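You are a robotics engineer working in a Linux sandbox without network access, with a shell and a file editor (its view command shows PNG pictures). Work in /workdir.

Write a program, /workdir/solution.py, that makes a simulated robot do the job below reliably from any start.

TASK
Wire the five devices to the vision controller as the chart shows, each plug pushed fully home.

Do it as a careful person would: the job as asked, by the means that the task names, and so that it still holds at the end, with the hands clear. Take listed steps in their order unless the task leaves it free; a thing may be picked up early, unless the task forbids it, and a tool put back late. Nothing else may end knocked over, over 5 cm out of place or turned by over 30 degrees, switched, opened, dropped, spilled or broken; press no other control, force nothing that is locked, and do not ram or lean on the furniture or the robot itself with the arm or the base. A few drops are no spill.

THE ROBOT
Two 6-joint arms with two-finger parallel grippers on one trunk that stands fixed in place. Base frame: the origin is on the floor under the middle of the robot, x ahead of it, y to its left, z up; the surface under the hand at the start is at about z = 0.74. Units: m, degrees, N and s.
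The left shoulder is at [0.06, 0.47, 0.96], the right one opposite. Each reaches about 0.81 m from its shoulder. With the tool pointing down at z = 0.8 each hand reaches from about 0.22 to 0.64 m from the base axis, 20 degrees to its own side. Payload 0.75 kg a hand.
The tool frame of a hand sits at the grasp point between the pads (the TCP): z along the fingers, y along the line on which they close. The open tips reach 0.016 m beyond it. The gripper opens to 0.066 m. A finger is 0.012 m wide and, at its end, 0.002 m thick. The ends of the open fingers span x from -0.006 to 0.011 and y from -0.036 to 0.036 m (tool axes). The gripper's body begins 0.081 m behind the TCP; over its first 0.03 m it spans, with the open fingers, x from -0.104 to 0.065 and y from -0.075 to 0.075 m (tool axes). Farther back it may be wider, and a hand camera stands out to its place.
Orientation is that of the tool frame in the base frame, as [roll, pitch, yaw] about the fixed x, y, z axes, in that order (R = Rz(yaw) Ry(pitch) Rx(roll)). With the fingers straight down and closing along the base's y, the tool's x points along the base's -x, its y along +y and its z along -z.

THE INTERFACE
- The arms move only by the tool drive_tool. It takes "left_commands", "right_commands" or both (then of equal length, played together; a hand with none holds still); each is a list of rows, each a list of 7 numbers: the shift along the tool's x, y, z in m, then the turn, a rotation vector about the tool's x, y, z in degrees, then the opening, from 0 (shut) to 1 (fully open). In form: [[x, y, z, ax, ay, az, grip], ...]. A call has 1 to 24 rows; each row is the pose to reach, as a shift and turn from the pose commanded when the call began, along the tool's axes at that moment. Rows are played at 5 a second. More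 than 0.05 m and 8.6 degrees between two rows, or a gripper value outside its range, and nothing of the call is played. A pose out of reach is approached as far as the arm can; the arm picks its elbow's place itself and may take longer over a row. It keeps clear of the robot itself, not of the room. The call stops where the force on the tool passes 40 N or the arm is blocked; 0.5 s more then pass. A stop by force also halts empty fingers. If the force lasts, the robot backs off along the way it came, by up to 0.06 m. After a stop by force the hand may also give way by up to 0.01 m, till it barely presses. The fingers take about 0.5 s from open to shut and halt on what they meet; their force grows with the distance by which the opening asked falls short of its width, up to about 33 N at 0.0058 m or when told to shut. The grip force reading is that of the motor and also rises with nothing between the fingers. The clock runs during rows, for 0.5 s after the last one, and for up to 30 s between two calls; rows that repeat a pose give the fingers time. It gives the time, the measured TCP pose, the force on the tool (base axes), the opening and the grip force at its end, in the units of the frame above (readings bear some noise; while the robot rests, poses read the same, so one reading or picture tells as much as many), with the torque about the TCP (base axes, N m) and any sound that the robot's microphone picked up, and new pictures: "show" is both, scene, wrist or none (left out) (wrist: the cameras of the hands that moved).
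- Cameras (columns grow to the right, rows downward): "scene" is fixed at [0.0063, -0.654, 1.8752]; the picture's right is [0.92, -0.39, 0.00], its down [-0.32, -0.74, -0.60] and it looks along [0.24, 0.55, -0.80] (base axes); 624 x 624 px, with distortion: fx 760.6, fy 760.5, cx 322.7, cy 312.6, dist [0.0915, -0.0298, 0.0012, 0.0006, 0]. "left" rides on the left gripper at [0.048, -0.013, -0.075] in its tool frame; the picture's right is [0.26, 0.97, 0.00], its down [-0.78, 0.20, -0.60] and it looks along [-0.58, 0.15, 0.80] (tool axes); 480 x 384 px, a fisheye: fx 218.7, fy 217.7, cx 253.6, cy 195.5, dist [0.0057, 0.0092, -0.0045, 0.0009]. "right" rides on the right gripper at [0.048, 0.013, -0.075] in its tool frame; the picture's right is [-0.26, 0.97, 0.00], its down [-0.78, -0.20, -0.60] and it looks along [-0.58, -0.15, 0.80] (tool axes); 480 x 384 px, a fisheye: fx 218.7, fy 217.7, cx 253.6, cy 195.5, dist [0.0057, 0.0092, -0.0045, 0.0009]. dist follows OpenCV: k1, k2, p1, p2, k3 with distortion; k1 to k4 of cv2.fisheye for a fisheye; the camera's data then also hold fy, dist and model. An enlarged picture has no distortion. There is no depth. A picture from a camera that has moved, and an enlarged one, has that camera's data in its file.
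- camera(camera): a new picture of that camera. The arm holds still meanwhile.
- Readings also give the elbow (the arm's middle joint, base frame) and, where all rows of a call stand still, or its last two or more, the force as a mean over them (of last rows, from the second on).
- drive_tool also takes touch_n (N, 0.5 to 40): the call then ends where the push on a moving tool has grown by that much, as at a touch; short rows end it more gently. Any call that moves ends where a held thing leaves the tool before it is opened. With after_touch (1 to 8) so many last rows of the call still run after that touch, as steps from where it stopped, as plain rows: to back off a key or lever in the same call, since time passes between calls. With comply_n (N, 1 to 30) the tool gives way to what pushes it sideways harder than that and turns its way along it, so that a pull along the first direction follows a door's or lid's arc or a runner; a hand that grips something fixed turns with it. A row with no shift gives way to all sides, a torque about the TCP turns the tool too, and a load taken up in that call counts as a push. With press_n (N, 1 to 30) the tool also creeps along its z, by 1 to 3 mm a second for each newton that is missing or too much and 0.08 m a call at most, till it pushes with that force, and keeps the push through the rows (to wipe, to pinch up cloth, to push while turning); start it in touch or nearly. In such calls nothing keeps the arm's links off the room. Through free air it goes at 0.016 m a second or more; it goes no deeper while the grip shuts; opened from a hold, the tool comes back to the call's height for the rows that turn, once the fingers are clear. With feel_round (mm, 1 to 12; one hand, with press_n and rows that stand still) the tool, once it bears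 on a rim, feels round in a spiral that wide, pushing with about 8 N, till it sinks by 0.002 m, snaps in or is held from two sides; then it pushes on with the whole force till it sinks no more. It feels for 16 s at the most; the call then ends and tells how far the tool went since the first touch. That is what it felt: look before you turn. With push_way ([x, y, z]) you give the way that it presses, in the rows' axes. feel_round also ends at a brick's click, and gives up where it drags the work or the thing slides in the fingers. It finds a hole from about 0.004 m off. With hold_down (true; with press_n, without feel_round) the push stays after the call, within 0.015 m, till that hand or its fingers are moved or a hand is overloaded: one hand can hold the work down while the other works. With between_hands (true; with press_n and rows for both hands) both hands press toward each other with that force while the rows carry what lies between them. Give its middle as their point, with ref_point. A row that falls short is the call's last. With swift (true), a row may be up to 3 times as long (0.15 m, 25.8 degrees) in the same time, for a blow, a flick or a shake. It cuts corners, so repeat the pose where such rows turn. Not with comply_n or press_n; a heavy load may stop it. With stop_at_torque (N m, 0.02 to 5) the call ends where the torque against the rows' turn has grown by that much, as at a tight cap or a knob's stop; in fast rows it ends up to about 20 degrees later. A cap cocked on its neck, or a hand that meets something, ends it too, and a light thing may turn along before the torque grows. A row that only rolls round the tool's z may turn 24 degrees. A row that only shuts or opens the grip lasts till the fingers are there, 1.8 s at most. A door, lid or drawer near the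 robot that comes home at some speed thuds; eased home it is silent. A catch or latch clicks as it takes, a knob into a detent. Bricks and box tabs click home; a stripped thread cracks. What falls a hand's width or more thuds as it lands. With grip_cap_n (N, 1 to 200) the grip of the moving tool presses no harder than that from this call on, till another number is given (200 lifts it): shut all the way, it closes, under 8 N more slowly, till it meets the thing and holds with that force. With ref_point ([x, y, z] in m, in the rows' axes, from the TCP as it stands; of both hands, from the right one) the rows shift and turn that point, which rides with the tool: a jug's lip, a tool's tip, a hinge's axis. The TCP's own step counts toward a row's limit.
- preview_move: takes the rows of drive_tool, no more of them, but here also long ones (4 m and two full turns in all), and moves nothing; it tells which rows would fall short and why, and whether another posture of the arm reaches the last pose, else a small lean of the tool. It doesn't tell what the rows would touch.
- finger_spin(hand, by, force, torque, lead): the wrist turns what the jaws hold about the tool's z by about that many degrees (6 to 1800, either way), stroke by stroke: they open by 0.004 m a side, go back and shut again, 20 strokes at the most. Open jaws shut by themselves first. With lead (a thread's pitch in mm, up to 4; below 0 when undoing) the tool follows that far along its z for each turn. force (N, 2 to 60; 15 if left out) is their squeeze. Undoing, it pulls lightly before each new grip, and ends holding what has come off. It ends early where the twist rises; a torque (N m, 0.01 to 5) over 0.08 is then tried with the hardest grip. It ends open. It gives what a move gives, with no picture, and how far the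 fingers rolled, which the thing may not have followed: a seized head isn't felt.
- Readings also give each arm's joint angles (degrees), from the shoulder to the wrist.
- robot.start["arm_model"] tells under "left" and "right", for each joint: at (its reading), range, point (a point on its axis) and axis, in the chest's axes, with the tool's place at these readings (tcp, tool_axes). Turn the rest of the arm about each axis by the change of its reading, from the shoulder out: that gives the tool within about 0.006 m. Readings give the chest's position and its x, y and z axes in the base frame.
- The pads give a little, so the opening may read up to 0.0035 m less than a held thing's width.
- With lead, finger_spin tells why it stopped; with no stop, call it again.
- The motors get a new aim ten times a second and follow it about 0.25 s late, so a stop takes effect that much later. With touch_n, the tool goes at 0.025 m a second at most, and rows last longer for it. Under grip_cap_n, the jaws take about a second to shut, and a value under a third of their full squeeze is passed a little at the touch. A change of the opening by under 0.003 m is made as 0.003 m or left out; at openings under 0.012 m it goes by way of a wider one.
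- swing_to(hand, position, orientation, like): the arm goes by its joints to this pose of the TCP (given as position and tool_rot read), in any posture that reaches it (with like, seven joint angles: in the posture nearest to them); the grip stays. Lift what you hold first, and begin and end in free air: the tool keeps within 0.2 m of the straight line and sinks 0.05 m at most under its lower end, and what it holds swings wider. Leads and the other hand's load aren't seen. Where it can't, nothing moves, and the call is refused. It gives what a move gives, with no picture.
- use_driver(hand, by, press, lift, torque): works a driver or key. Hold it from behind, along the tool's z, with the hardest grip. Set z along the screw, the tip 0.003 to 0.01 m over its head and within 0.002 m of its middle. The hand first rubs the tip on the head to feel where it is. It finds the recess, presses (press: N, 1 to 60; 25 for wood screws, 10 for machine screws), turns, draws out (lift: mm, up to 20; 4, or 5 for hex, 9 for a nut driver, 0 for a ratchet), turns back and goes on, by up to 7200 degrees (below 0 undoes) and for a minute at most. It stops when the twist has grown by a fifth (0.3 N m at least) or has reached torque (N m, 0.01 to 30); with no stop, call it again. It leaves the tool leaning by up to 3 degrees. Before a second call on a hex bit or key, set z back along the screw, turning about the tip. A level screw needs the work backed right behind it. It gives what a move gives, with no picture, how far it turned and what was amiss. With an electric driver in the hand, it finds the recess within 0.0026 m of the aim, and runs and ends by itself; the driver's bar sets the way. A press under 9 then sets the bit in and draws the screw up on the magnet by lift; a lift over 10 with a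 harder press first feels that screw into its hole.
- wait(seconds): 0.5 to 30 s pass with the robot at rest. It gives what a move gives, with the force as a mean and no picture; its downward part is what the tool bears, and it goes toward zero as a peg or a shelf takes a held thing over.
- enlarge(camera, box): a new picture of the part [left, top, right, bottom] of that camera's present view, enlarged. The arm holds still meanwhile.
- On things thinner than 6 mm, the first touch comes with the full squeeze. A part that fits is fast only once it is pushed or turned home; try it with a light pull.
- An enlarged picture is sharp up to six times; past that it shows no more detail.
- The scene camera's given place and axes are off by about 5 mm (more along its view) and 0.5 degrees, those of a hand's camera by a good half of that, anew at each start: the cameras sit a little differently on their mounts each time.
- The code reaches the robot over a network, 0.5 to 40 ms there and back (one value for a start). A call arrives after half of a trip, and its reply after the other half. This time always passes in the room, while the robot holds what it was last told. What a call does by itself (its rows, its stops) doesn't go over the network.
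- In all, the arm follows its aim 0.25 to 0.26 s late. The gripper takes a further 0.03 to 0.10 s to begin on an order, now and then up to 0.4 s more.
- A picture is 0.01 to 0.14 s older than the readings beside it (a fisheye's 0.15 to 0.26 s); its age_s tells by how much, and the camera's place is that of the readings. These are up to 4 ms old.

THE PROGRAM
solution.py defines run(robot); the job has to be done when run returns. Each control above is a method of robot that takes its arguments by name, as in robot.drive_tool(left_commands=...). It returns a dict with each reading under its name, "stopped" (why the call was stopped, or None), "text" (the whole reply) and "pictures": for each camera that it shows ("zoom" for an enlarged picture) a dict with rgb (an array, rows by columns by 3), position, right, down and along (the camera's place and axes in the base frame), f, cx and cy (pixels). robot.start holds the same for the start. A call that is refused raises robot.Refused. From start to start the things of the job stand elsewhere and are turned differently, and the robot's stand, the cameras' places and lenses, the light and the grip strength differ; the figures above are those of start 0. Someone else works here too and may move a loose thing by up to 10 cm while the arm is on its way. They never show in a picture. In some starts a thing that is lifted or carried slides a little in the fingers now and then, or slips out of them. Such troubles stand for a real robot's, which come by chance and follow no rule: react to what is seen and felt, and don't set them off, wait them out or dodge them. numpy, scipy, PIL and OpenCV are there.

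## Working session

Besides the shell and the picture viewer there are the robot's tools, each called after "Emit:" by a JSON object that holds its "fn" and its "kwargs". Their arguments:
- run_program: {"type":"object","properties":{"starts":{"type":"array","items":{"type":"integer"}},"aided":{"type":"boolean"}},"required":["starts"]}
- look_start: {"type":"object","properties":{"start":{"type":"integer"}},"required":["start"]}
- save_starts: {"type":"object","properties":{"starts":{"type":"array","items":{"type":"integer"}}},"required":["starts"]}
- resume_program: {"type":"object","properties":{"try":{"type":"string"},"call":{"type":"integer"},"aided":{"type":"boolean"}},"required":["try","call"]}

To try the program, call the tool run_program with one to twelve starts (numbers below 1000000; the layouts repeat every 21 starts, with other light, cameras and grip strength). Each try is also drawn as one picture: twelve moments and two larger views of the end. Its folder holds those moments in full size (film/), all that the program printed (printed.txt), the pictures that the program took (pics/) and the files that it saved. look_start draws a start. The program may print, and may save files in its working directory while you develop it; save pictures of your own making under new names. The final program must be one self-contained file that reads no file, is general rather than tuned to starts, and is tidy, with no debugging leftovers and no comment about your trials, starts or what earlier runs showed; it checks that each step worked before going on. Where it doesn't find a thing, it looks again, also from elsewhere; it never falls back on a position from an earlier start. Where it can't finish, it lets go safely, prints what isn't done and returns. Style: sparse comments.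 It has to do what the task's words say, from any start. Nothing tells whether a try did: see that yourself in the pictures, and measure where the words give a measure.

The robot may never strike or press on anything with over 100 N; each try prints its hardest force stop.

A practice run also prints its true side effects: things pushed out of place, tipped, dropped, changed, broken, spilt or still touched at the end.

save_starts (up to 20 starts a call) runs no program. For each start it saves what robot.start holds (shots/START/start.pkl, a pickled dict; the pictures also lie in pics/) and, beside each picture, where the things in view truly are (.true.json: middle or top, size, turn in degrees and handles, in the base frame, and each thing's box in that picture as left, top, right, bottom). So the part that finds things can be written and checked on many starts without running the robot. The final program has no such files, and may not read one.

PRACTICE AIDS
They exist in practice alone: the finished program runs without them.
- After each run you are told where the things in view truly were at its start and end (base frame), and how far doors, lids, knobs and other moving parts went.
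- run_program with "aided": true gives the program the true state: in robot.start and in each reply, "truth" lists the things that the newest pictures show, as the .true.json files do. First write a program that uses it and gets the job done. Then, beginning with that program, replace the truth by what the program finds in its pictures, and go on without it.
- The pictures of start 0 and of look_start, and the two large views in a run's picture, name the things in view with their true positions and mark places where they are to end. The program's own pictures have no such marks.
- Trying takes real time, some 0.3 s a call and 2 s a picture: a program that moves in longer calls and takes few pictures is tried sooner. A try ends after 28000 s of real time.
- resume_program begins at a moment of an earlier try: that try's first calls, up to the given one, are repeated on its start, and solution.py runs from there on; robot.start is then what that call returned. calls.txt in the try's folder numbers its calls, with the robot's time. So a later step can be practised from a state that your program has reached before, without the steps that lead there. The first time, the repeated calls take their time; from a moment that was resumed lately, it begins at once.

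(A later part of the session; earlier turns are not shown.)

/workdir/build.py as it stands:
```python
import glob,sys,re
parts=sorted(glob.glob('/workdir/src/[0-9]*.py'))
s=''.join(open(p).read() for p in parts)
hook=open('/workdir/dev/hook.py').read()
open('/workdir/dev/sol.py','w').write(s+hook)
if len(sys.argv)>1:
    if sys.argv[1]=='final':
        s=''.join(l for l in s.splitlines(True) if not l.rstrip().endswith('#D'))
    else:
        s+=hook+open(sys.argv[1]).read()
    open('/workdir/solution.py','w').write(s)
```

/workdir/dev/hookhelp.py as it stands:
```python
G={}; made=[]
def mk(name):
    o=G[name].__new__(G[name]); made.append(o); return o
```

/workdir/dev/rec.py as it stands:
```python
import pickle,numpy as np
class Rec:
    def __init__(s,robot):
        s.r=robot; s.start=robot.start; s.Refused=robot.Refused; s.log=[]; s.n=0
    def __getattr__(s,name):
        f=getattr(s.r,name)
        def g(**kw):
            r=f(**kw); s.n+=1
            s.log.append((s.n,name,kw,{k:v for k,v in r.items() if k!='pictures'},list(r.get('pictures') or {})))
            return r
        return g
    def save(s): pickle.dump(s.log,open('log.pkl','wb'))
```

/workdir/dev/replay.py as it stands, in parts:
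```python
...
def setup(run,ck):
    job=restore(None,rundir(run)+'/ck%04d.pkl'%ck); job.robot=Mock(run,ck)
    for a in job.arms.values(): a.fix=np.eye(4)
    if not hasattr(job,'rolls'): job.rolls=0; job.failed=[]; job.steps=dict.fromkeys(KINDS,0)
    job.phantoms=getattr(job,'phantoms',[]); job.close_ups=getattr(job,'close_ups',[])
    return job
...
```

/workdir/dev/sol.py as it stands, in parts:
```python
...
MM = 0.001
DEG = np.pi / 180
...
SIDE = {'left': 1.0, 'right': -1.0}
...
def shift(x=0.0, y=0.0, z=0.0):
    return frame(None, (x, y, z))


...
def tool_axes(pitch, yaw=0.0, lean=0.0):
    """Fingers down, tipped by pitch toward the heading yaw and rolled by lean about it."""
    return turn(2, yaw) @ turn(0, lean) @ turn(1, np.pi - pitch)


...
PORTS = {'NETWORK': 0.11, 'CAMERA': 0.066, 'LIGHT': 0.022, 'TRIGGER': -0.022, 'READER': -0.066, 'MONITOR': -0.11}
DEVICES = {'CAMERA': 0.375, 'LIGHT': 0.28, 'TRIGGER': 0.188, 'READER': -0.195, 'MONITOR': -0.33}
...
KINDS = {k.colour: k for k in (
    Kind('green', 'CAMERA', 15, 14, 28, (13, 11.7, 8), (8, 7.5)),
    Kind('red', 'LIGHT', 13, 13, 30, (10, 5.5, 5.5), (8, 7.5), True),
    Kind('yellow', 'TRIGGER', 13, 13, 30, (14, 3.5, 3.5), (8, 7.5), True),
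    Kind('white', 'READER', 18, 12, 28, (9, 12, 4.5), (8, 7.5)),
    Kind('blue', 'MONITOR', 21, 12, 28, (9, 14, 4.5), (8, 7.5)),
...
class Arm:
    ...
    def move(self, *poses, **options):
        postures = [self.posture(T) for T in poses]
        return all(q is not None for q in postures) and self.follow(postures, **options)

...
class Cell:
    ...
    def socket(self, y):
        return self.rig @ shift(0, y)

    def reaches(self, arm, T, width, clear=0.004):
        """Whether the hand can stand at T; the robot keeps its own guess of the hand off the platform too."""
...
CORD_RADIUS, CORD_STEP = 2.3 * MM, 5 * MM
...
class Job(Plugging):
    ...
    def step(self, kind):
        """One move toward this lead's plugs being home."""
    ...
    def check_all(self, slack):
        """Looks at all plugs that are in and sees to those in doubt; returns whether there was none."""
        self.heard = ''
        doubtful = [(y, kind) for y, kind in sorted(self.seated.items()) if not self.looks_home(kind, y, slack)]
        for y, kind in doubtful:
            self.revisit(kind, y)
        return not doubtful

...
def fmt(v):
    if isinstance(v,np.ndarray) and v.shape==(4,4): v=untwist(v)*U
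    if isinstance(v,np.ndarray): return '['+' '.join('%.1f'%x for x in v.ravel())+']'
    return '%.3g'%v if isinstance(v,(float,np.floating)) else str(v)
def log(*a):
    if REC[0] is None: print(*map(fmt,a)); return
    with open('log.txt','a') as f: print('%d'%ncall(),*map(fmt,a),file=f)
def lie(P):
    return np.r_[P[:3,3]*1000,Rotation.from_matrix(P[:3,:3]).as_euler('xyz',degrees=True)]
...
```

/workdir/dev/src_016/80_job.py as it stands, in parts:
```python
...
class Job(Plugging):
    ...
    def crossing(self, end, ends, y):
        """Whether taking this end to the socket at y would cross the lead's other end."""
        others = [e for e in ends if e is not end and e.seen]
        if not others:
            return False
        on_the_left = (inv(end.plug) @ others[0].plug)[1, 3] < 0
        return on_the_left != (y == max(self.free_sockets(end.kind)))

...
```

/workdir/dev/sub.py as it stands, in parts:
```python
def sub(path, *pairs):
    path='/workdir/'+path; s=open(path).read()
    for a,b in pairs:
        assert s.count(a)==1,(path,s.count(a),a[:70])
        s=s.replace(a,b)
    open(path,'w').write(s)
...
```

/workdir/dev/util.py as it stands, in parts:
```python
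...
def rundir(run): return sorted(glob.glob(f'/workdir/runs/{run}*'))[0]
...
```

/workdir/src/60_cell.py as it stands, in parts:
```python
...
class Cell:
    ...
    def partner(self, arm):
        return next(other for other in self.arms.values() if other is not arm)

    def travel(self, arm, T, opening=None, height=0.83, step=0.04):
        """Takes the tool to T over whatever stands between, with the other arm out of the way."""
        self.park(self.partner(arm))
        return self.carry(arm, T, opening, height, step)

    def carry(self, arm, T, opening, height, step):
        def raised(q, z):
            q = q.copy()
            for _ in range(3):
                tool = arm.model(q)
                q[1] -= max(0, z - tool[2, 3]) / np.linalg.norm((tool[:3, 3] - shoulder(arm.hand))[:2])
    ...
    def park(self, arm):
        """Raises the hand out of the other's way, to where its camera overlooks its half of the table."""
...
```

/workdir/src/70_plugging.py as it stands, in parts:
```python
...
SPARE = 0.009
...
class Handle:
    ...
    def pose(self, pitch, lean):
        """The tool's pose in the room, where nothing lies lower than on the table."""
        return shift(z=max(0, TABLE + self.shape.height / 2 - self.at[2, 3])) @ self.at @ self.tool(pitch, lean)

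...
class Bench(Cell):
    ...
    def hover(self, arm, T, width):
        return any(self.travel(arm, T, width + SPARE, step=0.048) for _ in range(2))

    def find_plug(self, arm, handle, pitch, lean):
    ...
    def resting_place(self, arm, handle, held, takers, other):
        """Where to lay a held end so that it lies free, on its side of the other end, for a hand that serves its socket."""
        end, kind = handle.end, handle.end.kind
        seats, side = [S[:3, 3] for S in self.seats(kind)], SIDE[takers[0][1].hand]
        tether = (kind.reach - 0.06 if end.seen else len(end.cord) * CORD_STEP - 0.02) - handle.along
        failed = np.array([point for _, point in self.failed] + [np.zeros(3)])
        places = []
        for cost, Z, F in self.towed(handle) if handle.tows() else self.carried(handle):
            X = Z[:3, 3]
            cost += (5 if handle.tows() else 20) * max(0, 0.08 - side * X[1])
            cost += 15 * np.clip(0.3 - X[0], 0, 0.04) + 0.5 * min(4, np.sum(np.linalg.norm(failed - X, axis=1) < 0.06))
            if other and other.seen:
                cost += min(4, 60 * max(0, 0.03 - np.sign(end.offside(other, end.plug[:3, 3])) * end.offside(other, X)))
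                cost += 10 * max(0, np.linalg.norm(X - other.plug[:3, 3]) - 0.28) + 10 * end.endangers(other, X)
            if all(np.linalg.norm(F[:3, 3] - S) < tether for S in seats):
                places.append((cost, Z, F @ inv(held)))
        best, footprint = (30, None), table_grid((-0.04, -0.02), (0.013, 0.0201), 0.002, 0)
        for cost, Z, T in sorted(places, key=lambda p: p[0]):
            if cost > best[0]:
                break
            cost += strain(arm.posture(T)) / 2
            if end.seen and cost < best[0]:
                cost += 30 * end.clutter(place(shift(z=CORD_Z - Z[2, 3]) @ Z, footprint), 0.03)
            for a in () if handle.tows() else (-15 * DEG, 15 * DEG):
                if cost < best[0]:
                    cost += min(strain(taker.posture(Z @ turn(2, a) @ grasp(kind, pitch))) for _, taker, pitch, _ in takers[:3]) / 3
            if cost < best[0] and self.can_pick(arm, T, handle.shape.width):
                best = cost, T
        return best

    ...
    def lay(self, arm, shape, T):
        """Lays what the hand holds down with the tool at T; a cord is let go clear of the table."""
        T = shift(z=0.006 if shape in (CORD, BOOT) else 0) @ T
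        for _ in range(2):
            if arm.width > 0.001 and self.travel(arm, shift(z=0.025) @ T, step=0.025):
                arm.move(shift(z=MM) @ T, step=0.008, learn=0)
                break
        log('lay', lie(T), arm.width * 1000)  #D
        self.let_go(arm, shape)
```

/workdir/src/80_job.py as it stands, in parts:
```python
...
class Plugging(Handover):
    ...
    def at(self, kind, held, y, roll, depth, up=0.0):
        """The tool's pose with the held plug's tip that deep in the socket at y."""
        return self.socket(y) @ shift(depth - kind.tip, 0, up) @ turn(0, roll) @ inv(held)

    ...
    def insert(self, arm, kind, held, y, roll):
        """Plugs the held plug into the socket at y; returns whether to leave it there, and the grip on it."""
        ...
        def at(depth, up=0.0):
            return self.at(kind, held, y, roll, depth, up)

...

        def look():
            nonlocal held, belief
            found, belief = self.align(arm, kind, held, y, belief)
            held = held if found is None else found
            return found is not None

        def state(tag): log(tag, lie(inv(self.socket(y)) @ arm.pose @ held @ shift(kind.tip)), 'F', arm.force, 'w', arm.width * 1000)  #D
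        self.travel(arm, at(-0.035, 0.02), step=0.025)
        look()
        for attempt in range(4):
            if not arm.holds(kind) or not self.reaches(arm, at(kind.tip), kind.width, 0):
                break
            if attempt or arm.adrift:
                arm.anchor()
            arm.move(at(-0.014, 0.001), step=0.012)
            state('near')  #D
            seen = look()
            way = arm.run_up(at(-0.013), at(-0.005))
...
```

```bash
cd /workdir && cat > /tmp/e1.py <<'EOF'
import sys; sys.path.insert(0,'/workdir/dev')
from sub import *
sub('src/60_cell.py',
("""        self.park(self.partner(arm))
        return self.carry(arm, T, opening, height, step)
""","""        self.park(self.partner(arm))
        for attempt in range(3):
            if attempt and arm.adrift:
                arm.move(shift(np.clip(0.33 - arm.pose[0, 3], -0.015, 0.025)) @ arm.pose, step=0.012, learn=0)
            if self.carry(arm, T, opening, height, step):
                return True
        return False
"""))
sub('src/70_plugging.py',
("""        return any(self.travel(arm, T, width + SPARE, step=0.048) for _ in range(2))
""","""        return self.travel(arm, T, width + SPARE, step=0.048)
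"""),
("""        for _ in range(2):
            if arm.width > 0.001 and self.travel(arm, shift(z=0.025) @ T, step=0.025):
                arm.move(shift(z=MM) @ T, step=0.008, learn=0)
                break
""","""        if arm.width > 0.001 and self.travel(arm, shift(z=0.025) @ T, step=0.025):
            arm.move(shift(z=MM) @ T, step=0.008, learn=0)
"""),
("""        tether = (kind.reach - 0.06 if end.seen else len(end.cord) * CORD_STEP - 0.02) - handle.along
""","""        # A cord that seems to run straight to the seated plug was followed onto the wrong strand at a crossing.
        short = not end.seen or handle.along > 0 and any(np.linalg.norm(end.cord[-1][:3, 3] - S) < 0.09 for S in seats)
        tether = (len(end.cord) * CORD_STEP - 0.02 if short else kind.reach - 0.06) - handle.along
"""))
sub('src/80_job.py',
("""        self.travel(arm, at(-0.035, 0.02), step=0.025)
        look()
""","""        if not self.travel(arm, at(-0.035, 0.02), step=0.025):
            return False, held
        look()
"""))
EOF
python3 /tmp/e1.py && python3 build.py && grep -n "held thing\|left the tool" -r runs/027_start*/log.txt | head -20; sed -n 1,40p src/30_plugs.py; cat dev/t22.py
```

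```text
runs/027_start22/log.txt:130:144 STOP right stopped in row 3 (right hand): the held thing left the tool; the commanded pose is now the measured one []
runs/027_start26/log.txt:168:178 STOP left stopped in row 2 (left hand): the held thing left the tool; the commanded pose is now the measured one []
runs/027_start31/log.txt:343:377 STOP left stopped in row 4 (left hand): the held thing left the tool; the commanded pose is now the measured one []
runs/027_start37/log.txt:87:104 STOP right stopped in row 3 (right hand): the held thing left the tool; the commanded pose is now the measured one []


# ---------------------------------------------------------------- plugs in pictures
# Plug frame: origin at the middle of the body's front, x along the nose, y across its width.

class Kind:
    def __init__(self, colour, device, width, height, length, nose, boot, round_body=False):
        self.colour, self.device, self.round = colour, device, round_body
        self.width, self.height, self.length = width * MM, height * MM, length * MM
        self.nose, self.boot = np.array(nose) * MM, np.array(boot) * MM
        self.tip, self.reach = self.nose[0], abs(DEVICES[device] - PORTS[device]) + 0.37
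        self.middle = np.array([-self.length / 2, 0, 0])
        self.build()

    def build(self):
        L, r = self.length, self.width / 2
        if self.round:
            self.body = rings((0, r - 0.6 * MM), (-0.6 * MM, r), (-L + 0.9 * MM, r), (-L, r - 0.9 * MM))
            n, s = self.nose[0], self.nose[1] / 2
            self.pin = rings((0, s), (n - 2 * MM, s), (n, s - 1.0 * MM))
        else:
            self.body = rounded_box(np.array([L, self.width, self.height]) / 2, 1.3 * MM) + self.middle
            n, half = self.nose[0], self.nose[1:] / 2
            self.pin = np.array([[x, a * (half[0] - c), b * (half[1] - c)] for x, c in ((0, 0), (n - 2 * MM, 0), (n, 1.2 * MM))
                                 for a in (-1, 1) for b in (-1, 1)])
        end, r = -L - self.boot[0], self.boot[1] / 2
        self.sleeve = rings((-L, r), (end + 1.2 * MM, r), (end, r - 1.2 * MM))
        self.stub = rings((end, 2.3 * MM), (end - 12 * MM, 2.3 * MM))


def rings(*sections):
    a = np.arange(32) * np.pi / 16
    return np.concatenate([np.c_[np.full(32, x), r * np.cos(a), r * np.sin(a)] for x, r in sections])


def rounded_box(half, radius):
    signs = np.array([[a, b, c] for a in (-1, 1) for b in (-1, 1) for c in (-1, 1)])
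    ways = unit(np.array([[a, b, c] for a in range(3) for b in range(3) for c in range(3) if max(a, b, c) == 2], float))
    return (signs[:, None] * (half - radius + radius * ways)).reshape(-1, 3)

from replay import *
import sol,re
def stop(*a,**k): raise Stop
for a in sys.argv[2:]:
    s,n=a.split(':'); run=sys.argv[1]+'_start'+s; ck=ckbefore(run,int(n))
    col=[l.split()[2] for l in open(rundir(run)+'/log.txt') if l.startswith('%d CHECKPOINT'%ck)][0]
    job=setup(run,ck); job.pick=stop; t=time.time(); L=[]
    sol.log=lambda *a:L.append(' '.join(map(fmt,a)))
    try: job.step(KINDS[col])
    except Stop: pass
    print(a,'%.0fs'%(time.time()-t),' || '.join(re.sub(r'(-?\d{2,})\.\d+',r'\1',l) for l in L if l.split()[0] in('PLUG','MOVE','NO','errands')))
```

```bash
cd /workdir && grep -h STOP runs/027_start*/log.txt | cut -c1-170 | head -40
```

```text
144 STOP right stopped in row 3 (right hand): the held thing left the tool; the commanded pose is now the measured one []
178 STOP left stopped in row 2 (left hand): the held thing left the tool; the commanded pose is now the measured one []
377 STOP left stopped in row 4 (left hand): the held thing left the tool; the commanded pose is now the measured one []
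104 STOP right stopped in row 3 (right hand): the held thing left the tool; the commanded pose is now the measured one []
569 STOP left stopped in row 4 (left hand): the force on the tool passed its limit at 40 N (the readings are from after the stop); the commanded pose is now the measured 
783 STOP left stopped in row 4 (left hand): the force on the tool passed its limit at 40 N (the readings are from after the stop); the commanded pose is now the measured 
636 STOP left stopped in row 1 (left hand): the force on the tool passed its limit at 40 N (the readings are from after the stop); the commanded pose is now the measured 
```

```bash
cd /workdir/dev && cat > t44.py <<'EOF'
from replay import *
import sol
from sol import *
for s in (22,24,28,29,31,32,37,38,39):
    run='027_start%d'%s
    ck=[int(l.split()[0]) for l in open(rundir(run)+'/log.txt') if 'CHECKPOINT' in l][-1]
    job=setup(run,ck); out=[]
    for kind in KINDS.values():
        for y in (DEVICES[kind.device],PORTS[kind.device]):
            job.seated[y]=kind
    for y in sorted(job.seated):
        arm=job.arms['left' if y>0 else 'right']; r=''
        for aside in np.array([0.02,0.06,-0.02])*SIDE[arm.hand]:
            poses=[job.socket(y)@shift(x,aside,0.105)@tool_axes(p*DEG) for x,p in ((-0.045,20),(-0.045,30),(-0.06,10))]
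            r+=str(next((i for i,T in enumerate(poses) if job.reaches(arm,T,0.045,0.015)),'-'))
        out.append(r)
    print(s,fmt(lie(job.rig)[[0,1,5]]),out)
EOF
python3 t44.py; cat full.py res.py
```

```text
22 [516.5 -1.3 -0.3] ['000', '000', '000', '000', '000', '000', '000', '000', '000', '000']
24 [524.3 -2.2 -0.8] ['000', '000', '000', '000', '000', '001', '000', '000', '000', '000']
28 [518.1 -0.8 -0.5] ['000', '000', '000', '000', '000', '000', '000', '000', '000', '000']
29 [523.9 0.9 -0.1] ['000', '000', '000', '000', '001', '000', '000', '000', '000', '000']
31 [521.7 2.8 -0.2] ['000', '000', '000', '000', '000', '000', '000', '000', '000', '000']
32 [512.5 4.1 -0.0] ['000', '000', '000', '000', '000', '000', '000', '000', '000', '000']
37 [521.4 5.2 -0.0] ['000', '000', '000', '000', '001', '000', '000', '000', '000', '000']
38 [520.8 1.0 -0.1] ['000', '000', '000', '000', '000', '000', '000', '000', '000', '000']
39 [516.8 2.2 -0.2] ['000', '000', '000', '000', '000', '000', '000', '000', '000', '000']


main=run
def run(robot):
    robot=record(robot); t=time.time()
    try: main(robot)
    finally:
        robot.save(); log('END real',time.time()-t,'cpu',time.process_time())


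def run(robot):
    import glob
    t=time.time(); now=robot.start['time']; found=None
    for line in open('/workdir/dev/resume.txt'):
        d,n=line.split(); d='/workdir/runs/'+d
        for l in open(d+'/calls.txt'):
            p=l.split()
            if p and p[0]==n and abs(float(p[1])-now)<0.16: found=d,int(n)
    robot=record(robot); job=restore(robot,'%s/ck%04d.pkl'%found)
    job.phantoms=getattr(job,'phantoms',[]); job.close_ups=[]; job.failed=[]; job.steps=dict.fromkeys(job.steps,0)
    try:
        kind=next(KINDS[c] for c in ORDER if job.free_sockets(KINDS[c]))
        for _ in range(7):
            if job.free_sockets(kind):
                checkpoint(job,kind.colour); job.steps[kind.colour]+=1; job.step(kind)
        log('SEATED',len(job.seated)); show_table(job, job.overlook(0.17), [])
    finally:
        robot.save(); log('END real',time.time()-t,'cpu',time.process_time())
```

```bash
cd /workdir/dev && cat > t45.py <<'EOF'
from replay import *
import sol,traceback
from sol import *
run='027_start22'
cks=[(int(l.split()[0]),l.split()[2]) for l in open(rundir(run)+'/log.txt') if 'CHECKPOINT' in l]
print(cks)
for ck,col in cks[:3]:
    job=setup(run,ck); L=[]; sol.log=lambda *a:L.append(' '.join(map(fmt,a))[:110])
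    try: job.step(KINDS[col])
    except Exception: traceback.print_exc()
    print(ck,len(L),[l.split()[0] for l in L])
job=setup(run,cks[-2][0]); L=[]
try:
    job.seated={y:k for y,k in list(job.seated.items())[:2]}
    print(job.check_all(0.001))
except Exception: traceback.print_exc()
print('\n'.join(L))
EOF
python3 t45.py 2>&1 | tail -40; cd ..; python3 build.py final; python3 -m pyflakes solution.py 2>&1 | head; awk 'length>130' solution.py | wc -l; wc solution.py
```

```text
[(38, 'white'), (57, 'white'), (89, 'white'), (127, 'red'), (133, 'red'), (146, 'red'), (154, 'red'), (182, 'red'), (218, 'blue'), (240, 'blue'), (246, 'blue'), (261, 'blue'), (288, 'blue'), (311, 'blue'), (326, 'blue'), (357, 'yellow'), (388, 'yellow'), (400, 'yellow'), (432, 'green'), (447, 'green'), (463, 'green'), (498, 'green'), (562, 'end')]
38 15 ['ends', 'option', 'option', 'option', 'option', 'option', 'errands', 'MOVE', 'lying', 'hindrance', 'lying', 'down', 'grip', 'inhand', 'lay']
57 31 ['ends', 'errands', 'PLUG', 'lying', 'hindrance', 'lying', 'down', 'grip', 'inhand', 'face', 'held', 'near', 'face', 'held', 'at', 'face', 'held', 'at', 'at', 'at', 'at', 'touch', 'touch', 'touch', 'push', 'push', 'push', 'HEARD', 'push', 'relax', 'gap']
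89 38 ['ends', 'errands', 'PLUG', 'lying', 'hindrance', 'lying', 'down', 'grip', 'inhand', 'face', 'held', 'near', 'face', 'held', 'at', 'face', 'held', 'touch', 'touch', 'touch', 'felt', 'face', 'held', 'missed', 'near', 'face', 'held', 'at', 'face', 'held', 'touch', 'touch', 'touch', 'HEARD', 'felt', 'push', 'relax', 'gap']
False
high 0 0.2 [-4.0 -0.6 0.0 -0.0 0.0 8.1]
high 0 0.833 [1.1 0.1 0.0 0.1 0.1 7.9]
high 0 0.177 [-4.1 -0.7 0.0 -0.1 0.1 10.7]
high 0 0 [0.0 0.0 0.0 0.0 0.0 -0.0]
high 0 0 [0.0 0.0 0.0 0.0 0.0 -0.0]
high 0 0 [0.0 0.0 0.0 -0.0 0.0 0.0]
gap 0 0 [0.0 0.0 0.0 0.0 0.0 -0.0]
gap 0 0.264 [2.6 -0.4 0.0 0.1 0.2 -6.3]
gap 0 0 [0.0 0.0 0.0 0.0 0.0 -0.0]
gap 5 0.995 [-0.3 0.0 0.1 1.4 -0.1 -0.8]
gap 10 0.965 [-0.5 -0.2 -0.1 0.9 -1.1 2.6]
python3.13: No module named pyflakes
16
  2045  13996 103317 solution.py
```

```bash
cd /workdir && for s in 26 34 40; do ls runs/027_start$s | wc -l; tail -n 2 runs/027_start$s/log.txt | cut -c1-150; done; grep -h END runs/027_*/log.txt; nproc; free -g; df -h /workdir | tail -1; python3 build.py dev/full.py
```

```text
102
348 held 0.978 [-0.2 0.1 0.1 0.1 0.2 0.0]
349 at [-5.6 -0.5 -0.3 0.0 -0.2 0.2] F [-5.3 -2.0 1.0] w 19.9
115
398 gap 6 0.932 [-0.1 -0.0 0.3 0.0 -0.3 -1.5]
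398 CHECKPOINT yellow
89
419 push 28 [10.7 -0.1 0.7 -0.4 0.2 -0.0] [-22.8 2.0 -2.3]
420 relax [10.5 -0.6 1.1] [-8.3 -0.5 0.8]
564 END real 2.55e+03 cpu 179
683 END real 2.97e+03 cpu 225
563 END real 2.78e+03 cpu 182
586 END real 2.86e+03 cpu 158
559 END real 2.76e+03 cpu 159
625 END real 3.06e+03 cpu 188
968 END real 4.42e+03 cpu 245
883 END real 3.87e+03 cpu 280
665 END real 3.14e+03 cpu 181
2
               total        used        free      shared  buff/cache   available
Mem:               3           0           3           0           0           3
Swap:              0           0           0
/dev/vda        252G  8.3G   73G  11% /
```

```bash
cd /workdir && dmesg 2>/dev/null | grep -i -E "oom|killed" | tail -5; cat dev/rec.py; ls -la --time-style=full-iso runs/027_start{26,34,40}/log.txt runs/027_start22/log.txt; free -m; cd dev; /usr/bin/env python3 - <<'EOF'
import resource
from replay import *
import sol
from sol import *
print(resource.getrusage(0).ru_maxrss/1e3)
run='027_start22'
sol.log=lambda *a:0
for ck,col in [(38, 'white'), (57, 'white'), (127, 'red'),(218,'blue')]:
    job=setup(run,ck); job.step(KINDS[col]); print(resource.getrusage(0).ru_maxrss/1e3)
EOF
```

```text
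import pickle,numpy as np
class Rec:
    def __init__(s,robot):
        s.r=robot; s.start=robot.start; s.Refused=robot.Refused; s.log=[]; s.n=0
    def __getattr__(s,name):
        f=getattr(s.r,name)
        def g(**kw):
            r=f(**kw); s.n+=1
            s.log.append((s.n,name,kw,{k:v for k,v in r.items() if k!='pictures'},list(r.get('pictures') or {})))
            return r
        return g
    def save(s): pickle.dump(s.log,open('log.pkl','wb'))
-rw-r--r-- 1 agent agent 23809 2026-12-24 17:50:35.724048172 +0000 runs/027_start22/log.txt
-rw-r--r-- 1 agent agent 14497 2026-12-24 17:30:33.956048172 +0000 runs/027_start26/log.txt
-rw-r--r-- 1 agent agent 18369 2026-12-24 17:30:33.379266430 +0000 runs/027_start34/log.txt
-rw-r--r-- 1 agent agent 17434 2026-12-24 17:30:44.148048172 +0000 runs/027_start40/log.txt
               total        used        free      shared  buff/cache   available
Mem:            3984         375        3456          13         396        3609
Swap:              0           0           0
80.352
171.96
221.212
221.212
253.128
```

```bash
cd /workdir && (nohup sh -c 'while true; do echo $(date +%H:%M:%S) $(free -m | awk "/Mem/{print \$3,\$7}"); sleep 20; done' > /tmp/mem.log 2>&1 &) ; sleep 1; cat /tmp/mem.log; cp -r src dev/src_028
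```

```text
18:37:51 394 3590
```

Emit:
{"fn": "run_program", "kwargs": {"starts": [21,23,25,26,27,30,33,34,35,36,40,59]}}

```text
start 21: the simulator could not run this start; take another

start 23: the simulator could not run this start; take another

start 25: the simulator could not run this start; take another

start 26: the program ran to its end; ended at 874 s after 511 calls; force stops 0; side effects: none; picture: runs/028_start26/film.png
truly, at the start (base frame, m): green lead middle [0.262, -0.259, 0.743]; green plug middle [0.222, -0.077, 0.747], turned 6.0 degrees; green plug middle [0.265, -0.084, 0.747], turned 6.0 degrees; red lead middle [0.445, -0.22, 0.743]; red plug middle [0.383, -0.06, 0.746], turned 14.0 degrees; red plug middle [0.427, -0.061, 0.746], turned 14.0 degrees; yellow lead middle [0.287, 0.222, 0.743]; yellow plug middle [0.189, 0.093, 0.746], turned 150.0 degrees; yellow plug middle [0.232, 0.082, 0.746], turned 150.0 degrees; white lead middle [0.4, 0.144, 0.744]; white plug middle [0.449, 0.015, 0.746], turned -158.0 degrees; white plug middle [0.479, 0.043, 0.746], turned -149.0 degrees; blue lead middle [0.382, 0.168, 0.745]; blue plug middle [0.319, 0.012, 0.746], turned 166.0 degrees; blue plug middle [0.365, 0.026, 0.746], turned 159.0 degrees; wiring chart middle [0.767, -0.077, 0.903], turned -87.0 degrees
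truly, at the end (base frame, m): green lead middle [0.434, 0.145, 0.775]; green plug middle [0.503, 0.374, 0.782], turned -87.0 degrees; green plug middle [0.503, 0.067, 0.783], turned -92.0 degrees; red lead middle [0.366, 0.105, 0.756]; red plug middle [0.5, 0.279, 0.782], turned -87.0 degrees; red plug middle [0.5, 0.021, 0.782], turned -87.0 degrees; yellow lead middle [0.357, 0.089, 0.758]; yellow plug middle [0.503, -0.022, 0.782], turned -91.0 degrees; yellow plug middle [0.503, 0.188, 0.782], turned -90.0 degrees; white lead middle [0.384, -0.094, 0.758]; white plug middle [0.501, -0.195, 0.782], turned -91.0 degrees; white plug middle [0.501, -0.066, 0.782], turned -91.0 degrees; blue lead middle [0.42, -0.133, 0.772]; blue plug middle [0.5, -0.328, 0.782], turned -96.0 degrees; blue plug middle [0.501, -0.109, 0.782], turned -92.0 degrees
All ten plugs are home.

start 27: the simulator could not run this start; take another

start 30: the simulator could not run this start; take another

start 33: the simulator could not run this start; take another

start 34: the simulator could not run this start; take another

start 35: the simulator could not run this start; take another

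start 36: the simulator could not run this start; take another

start 40: the simulator could not run this start; take another

start 59: the simulator could not run this start; take another
```

```bash
cd /workdir; sort -k2 -n /tmp/mem.log | tail -3; wc -l /tmp/mem.log; ls -d runs/028*; for d in runs/028*; do echo $d $(stat -c %y $d/log.txt | cut -c12-19) $(tail -n1 $d/log.txt | cut -c1-80); done; awk 'NR%8==0' /tmp/mem.log | tr '\n' ';'
```

```text
19:02:53 3952 32
19:03:33 3965 18
19:03:54 3983 0
112 /tmp/mem.log
runs/028_start21
runs/028_start23
runs/028_start25
runs/028_start26
runs/028_start27
runs/028_start30
runs/028_start33
runs/028_start34
runs/028_start35
runs/028_start36
runs/028_start40
runs/028_start59
runs/028_start21 19:06:34 379 at [-2.7 0.0 0.6 0.1 0.2 0.2] F [-4.7 4.9 1.0] w 13.8
runs/028_start23 20:02:41 310 held 0.924 [-0.2 -0.0 0.1 0.1 0.2 -0.1]
runs/028_start25 20:02:41 367 held 0.995 [-0.2 -0.1 0.1 -0.0 -0.0 -0.1]
runs/028_start26 20:11:29 511 END real 5.48e+03 cpu 380
runs/028_start27 19:35:53 367 CHECKPOINT yellow
runs/028_start30 19:04:00 344 inhand 0
runs/028_start33 20:02:41 348 held 0.949 [-0.1 0.3 0.3 0.0 -0.7 0.7]
runs/028_start34 20:02:46 374 MOVE green right 0.375 [223.6 -131.1 100.0] (0.016, 0) [0.0 20.0] to [270.0
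runs/028_start35 20:02:46 373 MOVE blue left -0.33 [345.0 49.0 -98.8] (0.016, 0.004) [10.0 0.0] to [331.0
runs/028_start36 20:02:41 313 held 0.949 [-0.2 -0.0 0.1 0.1 -0.0 0.0]
runs/028_start40 19:35:14 388 CHECKPOINT yellow
runs/028_start59 19:03:52 326 inhand 0
18:40:11 1738 2246;18:42:52 2592 1392;18:45:32 2873 1111;18:48:12 3294 690;18:50:52 3608 376;18:53:33 3684 299;18:56:13 3644 340;18:58:53 3712 272;19:01:33 3887 97;19:06:32 3900 84;20:04:41 607 3376;20:07:21 653 3331;20:10:01 664 3320;20:12:41 422 3562;
```

```bash
cd /workdir && cat src/10_geometry.py src/21_face.py; sed -n 40,200p src/30_plugs.py
```

```text
from contextlib import suppress
from itertools import product

import cv2
import numpy as np
from scipy.spatial.transform import Rotation

MM = 0.001
DEG = np.pi / 180
HANDS = ('left', 'right')
SIDE = {'left': 1.0, 'right': -1.0}
TABLE = 0.74


# ---------------------------------------------------------------- geometry

def frame(R=None, p=(0, 0, 0)):
    T = np.eye(4)
    if R is not None:
        T[:3, :3] = R
    T[:3, 3] = p
    return T


def shift(x=0.0, y=0.0, z=0.0):
    return frame(None, (x, y, z))


def turn(axis, angle):
    c, s = np.cos(angle), np.sin(angle)
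    i, j = (axis + 1) % 3, (axis + 2) % 3
    T = np.eye(4)
    T[i, i], T[i, j], T[j, i], T[j, j] = c, -s, s, c
    return T


def inv(T):
    return frame(T[:3, :3].T, -T[:3, :3].T @ T[:3, 3])


def place(T, X):
    return np.asarray(X, float) @ T[:3, :3].T + T[:3, 3]


def twist(d):
    return frame(cv2.Rodrigues(np.array(d[3:6], float))[0], d[:3])


def untwist(T):
    return np.r_[T[:3, 3], Rotation.from_matrix(T[:3, :3]).as_rotvec()]


def unit(v):
    return v / (np.linalg.norm(v, axis=-1, keepdims=True) + 1e-12)


def wrap(a):
    return (a + np.pi) % (2 * np.pi) - np.pi


def heading(T):
    return np.arctan2(T[1, 0], T[0, 0])


def roll_of(T):
    """The roll of a thing that is the same either way up."""
    return wrap(2 * np.arctan2(T[2, 1], T[2, 2])) / 2


def spread(length, angle):
    """Information on a pose that is known to within these lengths and angles."""
    return np.diag(1 / np.r_[np.broadcast_to(length, 3), np.broadcast_to(angle, 3)] ** 2)


def adjoint(T):
    R = T[:3, :3]
    return np.block([[R, np.cross(T[:3, 3], R.T).T], [np.zeros((3, 3)), R]])


def level(P):
    return frame(None, P[:3, 3]) @ turn(2, heading(P))


def tool_axes(pitch, yaw=0.0, lean=0.0):
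    """Fingers down, tipped by pitch toward the heading yaw and rolled by lean about it."""
    return turn(2, yaw) @ turn(0, lean) @ turn(1, np.pi - pitch)


# ---------------------------------------------------------------- kinematics

UPPER, BEND, FORE, REACH = np.hypot(0.3, 0.05955), np.arctan2(0.05955, 0.3), 0.3, 0.19975


def shoulder(hand):
    return np.array([0.06, 0.47 * SIDE[hand], 0.96])


def links(hand, q):
    """Frames at the elbow, the wrist and the tool."""
    elbow = frame(None, shoulder(hand)) @ turn(2, q[0]) @ turn(1, q[1] + BEND) @ shift(z=UPPER)
    wrist = elbow @ turn(1, q[2] - BEND) @ shift(z=FORE) @ turn(2, q[3])
    return elbow, wrist, wrist @ turn(1, q[4]) @ turn(2, q[5]) @ shift(z=REACH)


def forward(hand, q):
    return links(hand, q)[2]


def joints(hand, T):
    w = T[:3, 3] - REACH * T[:3, 2] - shoulder(hand)
    d = np.linalg.norm(w)
    if not 0.1 < d < UPPER + FORE - 1e-4:
        return None
    waist, slope = np.arctan2(w[1], w[0]), np.arctan2(np.hypot(w[0], w[1]), w[2])
    upper = slope - np.arccos((UPPER ** 2 + d * d - FORE ** 2) / (2 * UPPER * d)) - BEND
    fore = slope + np.arccos((FORE ** 2 + d * d - UPPER ** 2) / (2 * FORE * d))
    M = (turn(2, waist) @ turn(1, fore)).T @ T
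    return np.array([waist, upper, fore - upper, np.arctan2(M[1, 2], M[0, 2]),
                     np.arccos(np.clip(M[2, 2], -1, 1)), np.arctan2(M[2, 1], -M[2, 0])])


# ---------------------------------------------------------------- pictures

class Picture:
    def __init__(self, data):
        self.rgb = np.ascontiguousarray(data['rgb'])
        self.gray = self.rgb.astype(np.float32).mean(2)
        self.f = np.array([data['f'], data.get('fy', data['f'])])
        self.c = np.array([data['cx'], data['cy']])
        self.fisheye = data.get('model') == 'fisheye'
        self.k = data.get('dist')
        u, _, v = np.linalg.svd(np.array([data['right'], data['down'], data['along']]).T)
        self.pose = frame(u @ v, data['position'])

    def stretch(self, t):
        k, t2 = self.k, t * t
        return 1 + t2 * (k[0] + t2 * (k[1] + t2 * (k[2] + t2 * k[3])))

    def project(self, X):
        if not self.fisheye:
            return X[..., :2] / np.maximum(X[..., 2:], 1e-4) * self.f + self.c
        r = np.hypot(X[..., :1], X[..., 1:2]) + 1e-12
        t = np.arctan2(r, X[..., 2:])
        return X[..., :2] * (t * self.stretch(t) / r) * self.f + self.c

    def rays(self, uv):
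        v = (np.asarray(uv, float) - self.c) / self.f
        if not self.fisheye:
            return unit(np.concatenate([v, np.ones_like(v[..., :1])], -1))
        t = r = np.hypot(v[..., :1], v[..., 1:]) + 1e-12
        for _ in range(6):
            t = r / self.stretch(t)
        return np.concatenate([v / r * np.sin(t), np.cos(t)], -1)

    def inside(self, uv, margin=2):
        return ((uv > margin) & (uv < np.array(self.gray.shape[::-1]) - 1 - margin)).all(-1)

    def sample(self, X, image=None):
        uv = self.project(X).astype(np.float32)
        return cv2.remap(self.gray if image is None else image, uv[..., 0], uv[..., 1], cv2.INTER_LINEAR)
# word: letter height, height over the socket, left edges of the letters, half size of the socket's outline (mm)
WORDS = {
    'NETWORK': (4.96, 18.16, (-18.28, -13.11, -8.67, -4.44, 2.68, 8.36, 13.52), (6.84, 4.89)),
    'CAMERA': (5.74, 18.16, (-18.1, -12.27, -5.92, 1.1, 6.59, 12.21), (6.84, 4.89)),
    'LIGHT': (7.63, 18.1, (-15.92, -9.25, -6.37, 2.4, 9.83), (3.59,)),
    'TRIGGER': (5.73, 18.19, (-18.59, -13.1, -7.26, -5.14, 1.2, 7.73, 13.25), (2.61,)),
    'READER': (6.03, 18.21, (-17.9, -11.59, -6.31, 0.46, 6.62, 12.47), (7.0, 3.17)),
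    'MONITOR': (5.48, 18.05, (-17.94, -11.65, -5.23, 0.47, 2.2, 7.09, 13.32), (8.0, 3.15)),
    'VISIONCONTROLLER': (5.23, -23.93, (-39.66, -34.19, -32.36, -27.2, -25.31, -19.31, -12.08, -6.79, -0.8, 4.23,
                                        9.21, 14.3, 20.29, 24.85, 29.4, 34.39), ()),
}
PORTS = {'NETWORK': 0.11, 'CAMERA': 0.066, 'LIGHT': 0.022, 'TRIGGER': -0.022, 'READER': -0.066, 'MONITOR': -0.11}
DEVICES = {'CAMERA': 0.375, 'LIGHT': 0.28, 'TRIGGER': 0.188, 'READER': -0.195, 'MONITOR': -0.33}
LABELS = [*PORTS.items(), *DEVICES.items(), ('VISIONCONTROLLER', 0.0)]
SOCKET_Z = 0.782
DOT = 0.1 * MM
drawn = {}


def lettering(word, blur):
    """The word and its socket's outline as an image centred on the socket, DOT to the pixel."""
    if (word, blur) in drawn:
        return drawn[word, blur]
    if blur:
        image = cv2.GaussianBlur(lettering(word, 0), (0, 0), blur)
    else:
        cap, z, edges, outline = WORDS[word]
        nx, nz = (250 if outline else 470), 320
        fine = np.zeros((4 * (2 * nz + 1), 4 * (2 * nx + 1)), np.uint8)
        for letter, x in zip(word, edges):
            loops = [np.array(s.split(), float).reshape(-1, 2) for s in GLYPHS[letter].split(',')]
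            loops = [((p - [0, 30]) * cap / 60 + [x, -z]) * 10 + [nx + 0.375, nz + 0.375] for p in loops]
            cv2.fillPoly(fine, [np.round(p * 64).astype(np.int32) for p in loops], 255, cv2.LINE_8, 4)
        image = cv2.resize(fine.astype(np.float32) / 255, None, fx=0.25, fy=0.25, interpolation=cv2.INTER_AREA)
        if outline:
            X, Z = np.meshgrid(np.arange(-nx, nx + 1) / 10, np.arange(-nz, nz + 1) / 10)
            d = np.hypot(X, Z) - outline[0] if len(outline) == 1 else np.maximum(abs(X) - outline[0], abs(Z) - outline[1])
            image += (0.65 * np.exp(-0.5 * (d / 0.25) ** 2)).astype(np.float32)
    drawn[word, blur] = image
    return image


def face_grid(y, z, ny, nz, step):
    Y, Z = np.meshgrid(y - np.arange(-ny, ny + 1) * step, z - np.arange(-nz, nz + 1) * step)
    return np.stack([0 * Y, Y, Z], -1)


def pattern(word, y, z, ny, nz, step, blur):
    image = lettering(word, round(1.3 ** round(np.log(blur / DOT) / np.log(1.3)), 2))
    uv = ((np.array(image.shape[::-1]) - 1) / 2 - face_grid(y, z, ny, nz, step)[..., 1:] / DOT).astype(np.float32)
    return cv2.remap(image, uv[..., 0], uv[..., 1], cv2.INTER_LINEAR)


def patches(word):
    z, outline = WORDS[word][1] * MM, WORDS[word][3]
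    if not outline:
        return [(y * MM, z, 0.005, 0.0038) for y in range(-36, 37, 8)]
    socket = [(0, 0, 0.0055, 0.0055)] if len(outline) == 1 else [(y, 0, 0.0045, 0.007) for y in (-0.006, 0.006)]
    return [(y * MM, z, 0.0045, 0.0055) for y in range(-15, 16, 6)] + socket


def match_patch(pic, rig, word, y0, patch, search):
    """Where a bit of lettering shows: its place on the rig, its ray, its spread and its score."""
    y, z, hy, hz = patch
    X = np.array([0, y0 + y, z])
    v = place(rig, X)
    if v[2] < 0.5 * np.linalg.norm(v) or v @ rig[:3, 0] < 0.35 * np.linalg.norm(v):
        return None
    uv = pic.project(place(rig, X + np.array([[0, 0, 0], [0, MM, 0], [0, 0, MM], [0, hy, hz], [0, -hy, hz],
                                              [0, hy, -hz], [0, -hy, -hz]])))
    pixel = MM / np.sqrt(np.linalg.norm(uv[1] - uv[0]) * np.linalg.norm(uv[2] - uv[0]))
    if not pic.inside(uv).all() or pixel > 0.9 * MM:
        return None
    step = max(0.15 * MM, 0.6 * pixel)
    ny, nz, n = int(hy / step), int(hz / step), int(search / step) + 2
    seen = pic.sample(place(rig, face_grid(X[1], z, ny + n, nz + n, step)))
    s = cv2.matchTemplate(seen, pattern(word, y, z, ny, nz, step, np.hypot(0.14 * MM, 1.1 * pixel)), cv2.TM_CCOEFF_NORMED)
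    j, i = np.unravel_index(s.argmax(), s.shape)
    if min(i, j) == 0 or max(i, j) == 2 * n or s[j, i] < 0.78:
        return None
    s = s[j - 1:j + 2, i - 1:i + 2].astype(float)
    cross = (s[2, 2] + s[0, 0] - s[2, 0] - s[0, 2]) / 4
    curve = -np.array([[s[1] @ [1, -2, 1], cross], [cross, s[:, 1] @ [1, -2, 1]]])
    if np.linalg.eigvalsh(curve)[0] < 1e-4:
        return None
    d = np.clip(np.linalg.solve(curve, np.array([s[1, 2] - s[1, 0], s[2, 1] - s[0, 1]]) / 2), -1, 1) + [i - n, j - n]
    sigma = max(0.04 * MM, 0.2 * pixel) * (1 + 8 * (1 - s[1, 1]))
    return np.r_[X, unit(place(rig, X - np.r_[0, d] * step)), sigma]


def match_face(pics, camera, search):
    rig, found = inv(camera), []
    for word, y0 in LABELS:
        for patch in patches(word):
            for pic in pics[::-1]:
                m = match_patch(pic, rig, word, y0, patch, search)
                if m is not None:
                    found.append(m)
                    break
    return np.array(found).reshape(-1, 7)


def face_error(camera, found):
    c, d = camera[:3, 3], found[:, 3:6] @ camera[:3, :3].T
    return (c - d * c[0] / d[:, :1] - found[:, :3])[:, 1:] / found[:, 6:]


def solve_face(guess, found, prior):
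    """Robust camera pose from the matches, with the information that they give on it."""
    d = np.zeros(6)
    for scale in (100, 30, 10, 5, 3, 2, 2, 2, 2):
        camera = guess @ twist(d)
        e = face_error(camera, found)
        w = np.repeat((1 + (e ** 2).sum(1) / scale ** 2) ** (-1.0 if scale > 3 else -2.0), 2)
        J = np.stack([(face_error(camera @ twist(k * 1e-6), found) - e).ravel() for k in np.eye(6)], 1) / 1e-6
        info = J.T @ (J * w[:, None])
        d -= np.linalg.solve(info + prior, J.T @ (w * e.ravel()) + prior @ d)
    return guess @ twist(d), info, found[np.linalg.norm(e, axis=1) < 3]


def fit_face(pics, guess, prior, searches=(0.004, 0.0012)):
    camera = guess
    for search in searches:
        found = match_face(pics, camera, search)
        if len(found) < 2:
            return guess, np.zeros((6, 6)), found[:0]
        camera, info, good = solve_face(guess, found, prior)
    return camera, info, good


def search_face(pic, guess):
    """The camera's pose on the rig from a guess that may be some centimetres and degrees off."""
    step, rig, c = 0.6 * MM, inv(guess), guess[:3, 3]
    way = guess[:3, :3] @ pic.rays(np.array(pic.gray.shape[::-1]) / 2)
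    middle = np.array([0, *(c - c[0] * way / way[0])[1:]])
    kernel = np.ones((int(pic.f[0] * 0.025) | 1,) * 2, np.uint8)
    ground = cv2.morphologyEx(pic.gray, cv2.MORPH_OPEN, kernel)
    strokes = (np.minimum(pic.gray - ground, 90) * (ground < 130)).astype(np.float32)
    grid = face_grid(0, 0, int(0.12 / step), int(0.08 / step), step)
    grain = np.random.default_rng(0).random(grid.shape[:2], np.float32) * 8
    shapes = {word: pattern(word, 0, 0.018, 35, 9, step, 0.6 * MM) for word in PORTS}
    hits = []
    for scale in np.exp(np.arange(-0.24, 0.25, 0.04)):
        for angle in np.arange(-9, 10, 3) * DEG:
            points = scale * place(turn(0, angle), grid) + middle
            seen = pic.sample(place(rig, points), strokes) + grain
            for word, shape in shapes.items():
                s = cv2.matchTemplate(seen, shape, cv2.TM_CCOEFF_NORMED)
                j, i = np.unravel_index(s.argmax(), s.shape)
                hits.append((s[j, i], word, scale, angle, points[j + 9, i + 35]))
    best = guess, np.zeros((6, 6)), []
    for _, word, scale, angle, X in sorted(hits, key=lambda h: -h[0])[:10]:
        for y in (y for name, y in LABELS if name == word and abs(y - X[1]) < 0.19):
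            start = shift(0, y, 0.018) @ turn(0, -angle) @ frame(guess[:3, :3], (c - X) / scale)
            fit = fit_face([pic], start, spread(0.02, 0.2), (0.005, 0.003, 0.0012))
            if len(fit[2]) > len(best[2]):
                best = fit
        if len(best[2]) >= 20:
            break
    return best


KINDS = {k.colour: k for k in (
    Kind('green', 'CAMERA', 15, 14, 28, (13, 11.7, 8), (8, 7.5)),
    Kind('red', 'LIGHT', 13, 13, 30, (10, 5.5, 5.5), (8, 7.5), True),
    Kind('yellow', 'TRIGGER', 13, 13, 30, (14, 3.5, 3.5), (8, 7.5), True),
    Kind('white', 'READER', 18, 12, 28, (9, 12, 4.5), (8, 7.5)),
    Kind('blue', 'MONITOR', 21, 12, 28, (9, 14, 4.5), (8, 7.5)),
)}


class BOOT:
    """The sleeve behind a plug's body, which stands clear of the table."""
    width, height, round = 7.5 * MM, 12 * MM, True


class CORD:
    """A short piece of a lead's cord."""
    width = height = 4.6 * MM
    round = True
    body = rings((-0.004, width / 2), (0.004, width / 2))[::4]


def ramp(x, low, high):
    return np.clip((x - low) / (high - low), 0, 1)


def likeness(rgb, colour, wood):
    """How much each pixel looks like that colour, 0 to 1; wood is the table's colour in the same camera."""
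    r, g, b = np.moveaxis(rgb.astype(np.float32), -1, 0)
    top = np.maximum(r, np.maximum(g, b))
    scale = top + 0.5 * wood[1]
    if colour == 'dark':
        return ramp(top / wood[0], 0.5, 0.3)
    if colour == 'white':
        warmth = (wood[0] - wood[2]) / (wood[0] + 0.5 * wood[1])
        return (ramp((r - b) / scale, 0.72 * warmth, 0.45 * warmth) * ramp((top - np.minimum(r, g)) / scale, 0.2, 0.14)
                * ramp(top / wood[1], 0.35, 0.55))
    if colour == 'red':
        return ramp((r - g - np.maximum(g - b, 0)) / scale, 0.1, 0.24)
    if colour == 'yellow':
        return ramp((g - b - np.abs(r - g)) / scale, 0.1, 0.22)
    if colour == 'green':
        return ramp((g - np.maximum(r, b)) / scale, 0.02, 0.12)
    if colour == 'pale blue':
        return (ramp((b * 0.7 * wood[0] / wood[2] - r) / scale, 0.05, 0.16) * ramp((b - g) / scale, -0.03, 0.01)
                * ramp(top / wood[1], 0.35, 0.5))
    return ramp((b - r) / scale, 0.22, 0.34) * ramp((b - g) / scale, 0.03, 0.1)


def hull(pic, T, solid):
    X = place(T, solid)
    order = cv2.convexHull((X[:, :2] / np.maximum(X[:, 2:], 1e-3) * 1000).astype(np.float32), returnPoints=False)[:, 0]
    return solid[order], pic.project(X[order])


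def covered(uv, polygon, margin):
    edge = np.roll(polygon, -1, 0) - polygon
    normal = unit(np.c_[edge[:, 1], -edge[:, 0]])
    return ((uv[:, None] - polygon) * normal).sum(-1).max(1) < margin


def silhouette(pic, T, solids, covers=(), spacing=6.0):
    """Points along the outline of convex solids, with their pixels and outward normals."""
    hulls = [hull(pic, T, s) for s in solids]
    points = []
    for i, (X, uv) in enumerate(hulls):
        edge = np.roll(uv, -1, 0) - uv
        along = np.r_[0, np.cumsum(np.linalg.norm(edge, axis=1) + 1e-9)]
        at = np.linspace(0, along[-1], int(np.clip(along[-1] / spacing, 12, 300)), endpoint=False)
        k = np.searchsorted(along, at, 'right') - 1
        P = X[k] + ((at - along[k]) / np.diff(along)[k])[:, None] * (np.roll(X, -1, 0) - X)[k]
        pixel = pic.project(place(T, P))
        keep = pic.inside(pixel, 4)
        for polygon in [h[1] for j, h in enumerate(hulls) if j != i] + list(covers):
            keep &= ~covered(pixel, polygon, 2.0)
        points.append(np.c_[P, pixel, unit(np.c_[edge[k, 1], -edge[k, 0]]), np.full(len(k), i)][keep])
    points = np.concatenate(points)
    return points[:, :3], points[:, 3:5], points[:, 5:7], points[:, 7].astype(int)


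def find_edges(pic, uv, normal, reach, like):
    """How far out along each normal the colour ends, and how clearly."""
    n, side = int(reach) + 5, np.c_[-normal[:, 1], normal[:, 0]]
    line = uv[:, None] + np.arange(-n, n + 1)[:, None] * normal[:, None]
    rgb = 0
    for s in (-1, 0, 1):
        at = (line + s * side[:, None]).astype(np.float32)
        rgb = rgb + cv2.remap(pic.rgb, at[..., 0], at[..., 1], cv2.INTER_LINEAR, borderMode=cv2.BORDER_REPLICATE) / np.float32(3)
    total = np.cumsum(like(rgb), 1)
    k = np.arange(5, 2 * n - 4)
    step = (total[:, k - 1] - total[:, k - 5] - total[:, k + 4] + total[:, k]) / 4
    rows = np.arange(len(uv))
    best = (step - 0.2 * np.abs(k - n) / n).argmax(1)
    slope = np.linalg.norm(np.gradient(rgb, axis=1), axis=-1)
    near = k[best][:, None] + np.arange(-2, 3)
    peak = near[rows, slope[rows[:, None], near].argmax(1)]
    a, b, c = (slope[rows, peak + i] for i in (-1, 0, 1))
    return peak - n + np.clip(0.5 * (a - c) / np.minimum(a - 2 * b + c, -1e-6), -1, 1), step[rows, best]


def fit_outline(pic, guess, prior, outline, like, reaches):
    """Pose in the camera at which outline(T) lies on the picture's edges, its information and its share of hits."""
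    d, info, share = np.zeros(6), np.zeros((6, 6)), 0.0
    for reach in reaches:
        X, uv, normal, _ = outline(guess @ twist(d))
        if len(X) < 8:
            return guess, np.zeros((6, 6)), 0.0
        offset, clear = find_edges(pic, uv, normal, reach, like)
        target, sigma = uv + offset[:, None] * normal, max(1.0, reach / 4)

        def error(d):
            return ((pic.project(place(guess @ twist(d), X)) - target) * normal).sum(1)

        for scale in (3 * sigma, 1.5 * sigma, sigma):
            e = error(d)
            J = np.stack([error(d + k * 1e-6) - e for k in np.eye(6)], 1) / 1e-6
            w = ramp(clear, 0.15, 0.5) / (1 + (e / (2 * scale)) ** 2) ** 2 / (2.5 * sigma) ** 2
            info = J.T @ (J * w[:, None])
            d = d - np.linalg.solve(info + prior, J.T @ (w * e) + prior @ d)
        share = np.mean(ramp(np.abs(error(d)), 3.5, 0.3) * (clear > 0.3))
    return guess @ twist(d), info, share


def plug_outline(pic, kind, covers=()):
    return lambda T: silhouette(pic, T, [kind.body, kind.sleeve], [hull(pic, T, kind.stub)[1], *covers])


def table_grid(low, high, step, z):
    X, Y = np.meshgrid(np.arange(low[0], high[0], step), np.arange(low[1], high[1], step))
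    return np.stack([X, Y, np.full_like(X, z)], -1)


def best_lie(like, grid, kind, eye, step=MM):
    """Scores of the plug's shape on a map of its colour, at the best place for each heading."""
    middle = grid[grid.shape[0] // 2, grid.shape[1] // 2]
    slant = (middle - eye)[:2] / (eye - middle)[2]
    n, lies = int(0.044 / step), []
    for yaw in np.arange(36) * 10 * DEG:
        def paint(*solids):
            image = np.zeros((2 * n + 1, 2 * n + 1), np.uint8)
            for solid in solids:
                P = place(turn(2, yaw), solid - kind.middle)
                cv2.fillConvexPoly(image, cv2.convexHull(np.int32(((P[:, :2] + P[:, 2:] * slant) / step + n) * 16)), 1, shift=4)
            return image
        body, whole = paint(kind.body), paint(kind.body, kind.sleeve, kind.stub)
        tail = whole - body
        free = paint(kind.pin) if kind.colour == 'white' else 0 * body
        rim = cv2.dilate(paint(kind.body, kind.sleeve, kind.pin), np.ones((7, 7), np.uint8)) & ~cv2.dilate(whole | free, np.ones((3, 3), np.uint8)) & 1
        shape = 0.7 * body / body.sum() + 0.3 * tail / max(tail.sum(), 1) - 0.8 * rim / rim.sum()
        score = cv2.matchTemplate(like, shape.astype(np.float32), cv2.TM_CCORR)
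        j, i = np.unravel_index(score.argmax(), score.shape)
        lies.append((float(score[j, i]), frame(None, grid[j + n, i + n]) @ turn(2, yaw) @ frame(None, -kind.middle)))
    return lies


def apart(A, B, kind):
    return np.linalg.norm(place(A, kind.middle)[:2] - place(B, kind.middle)[:2])
```

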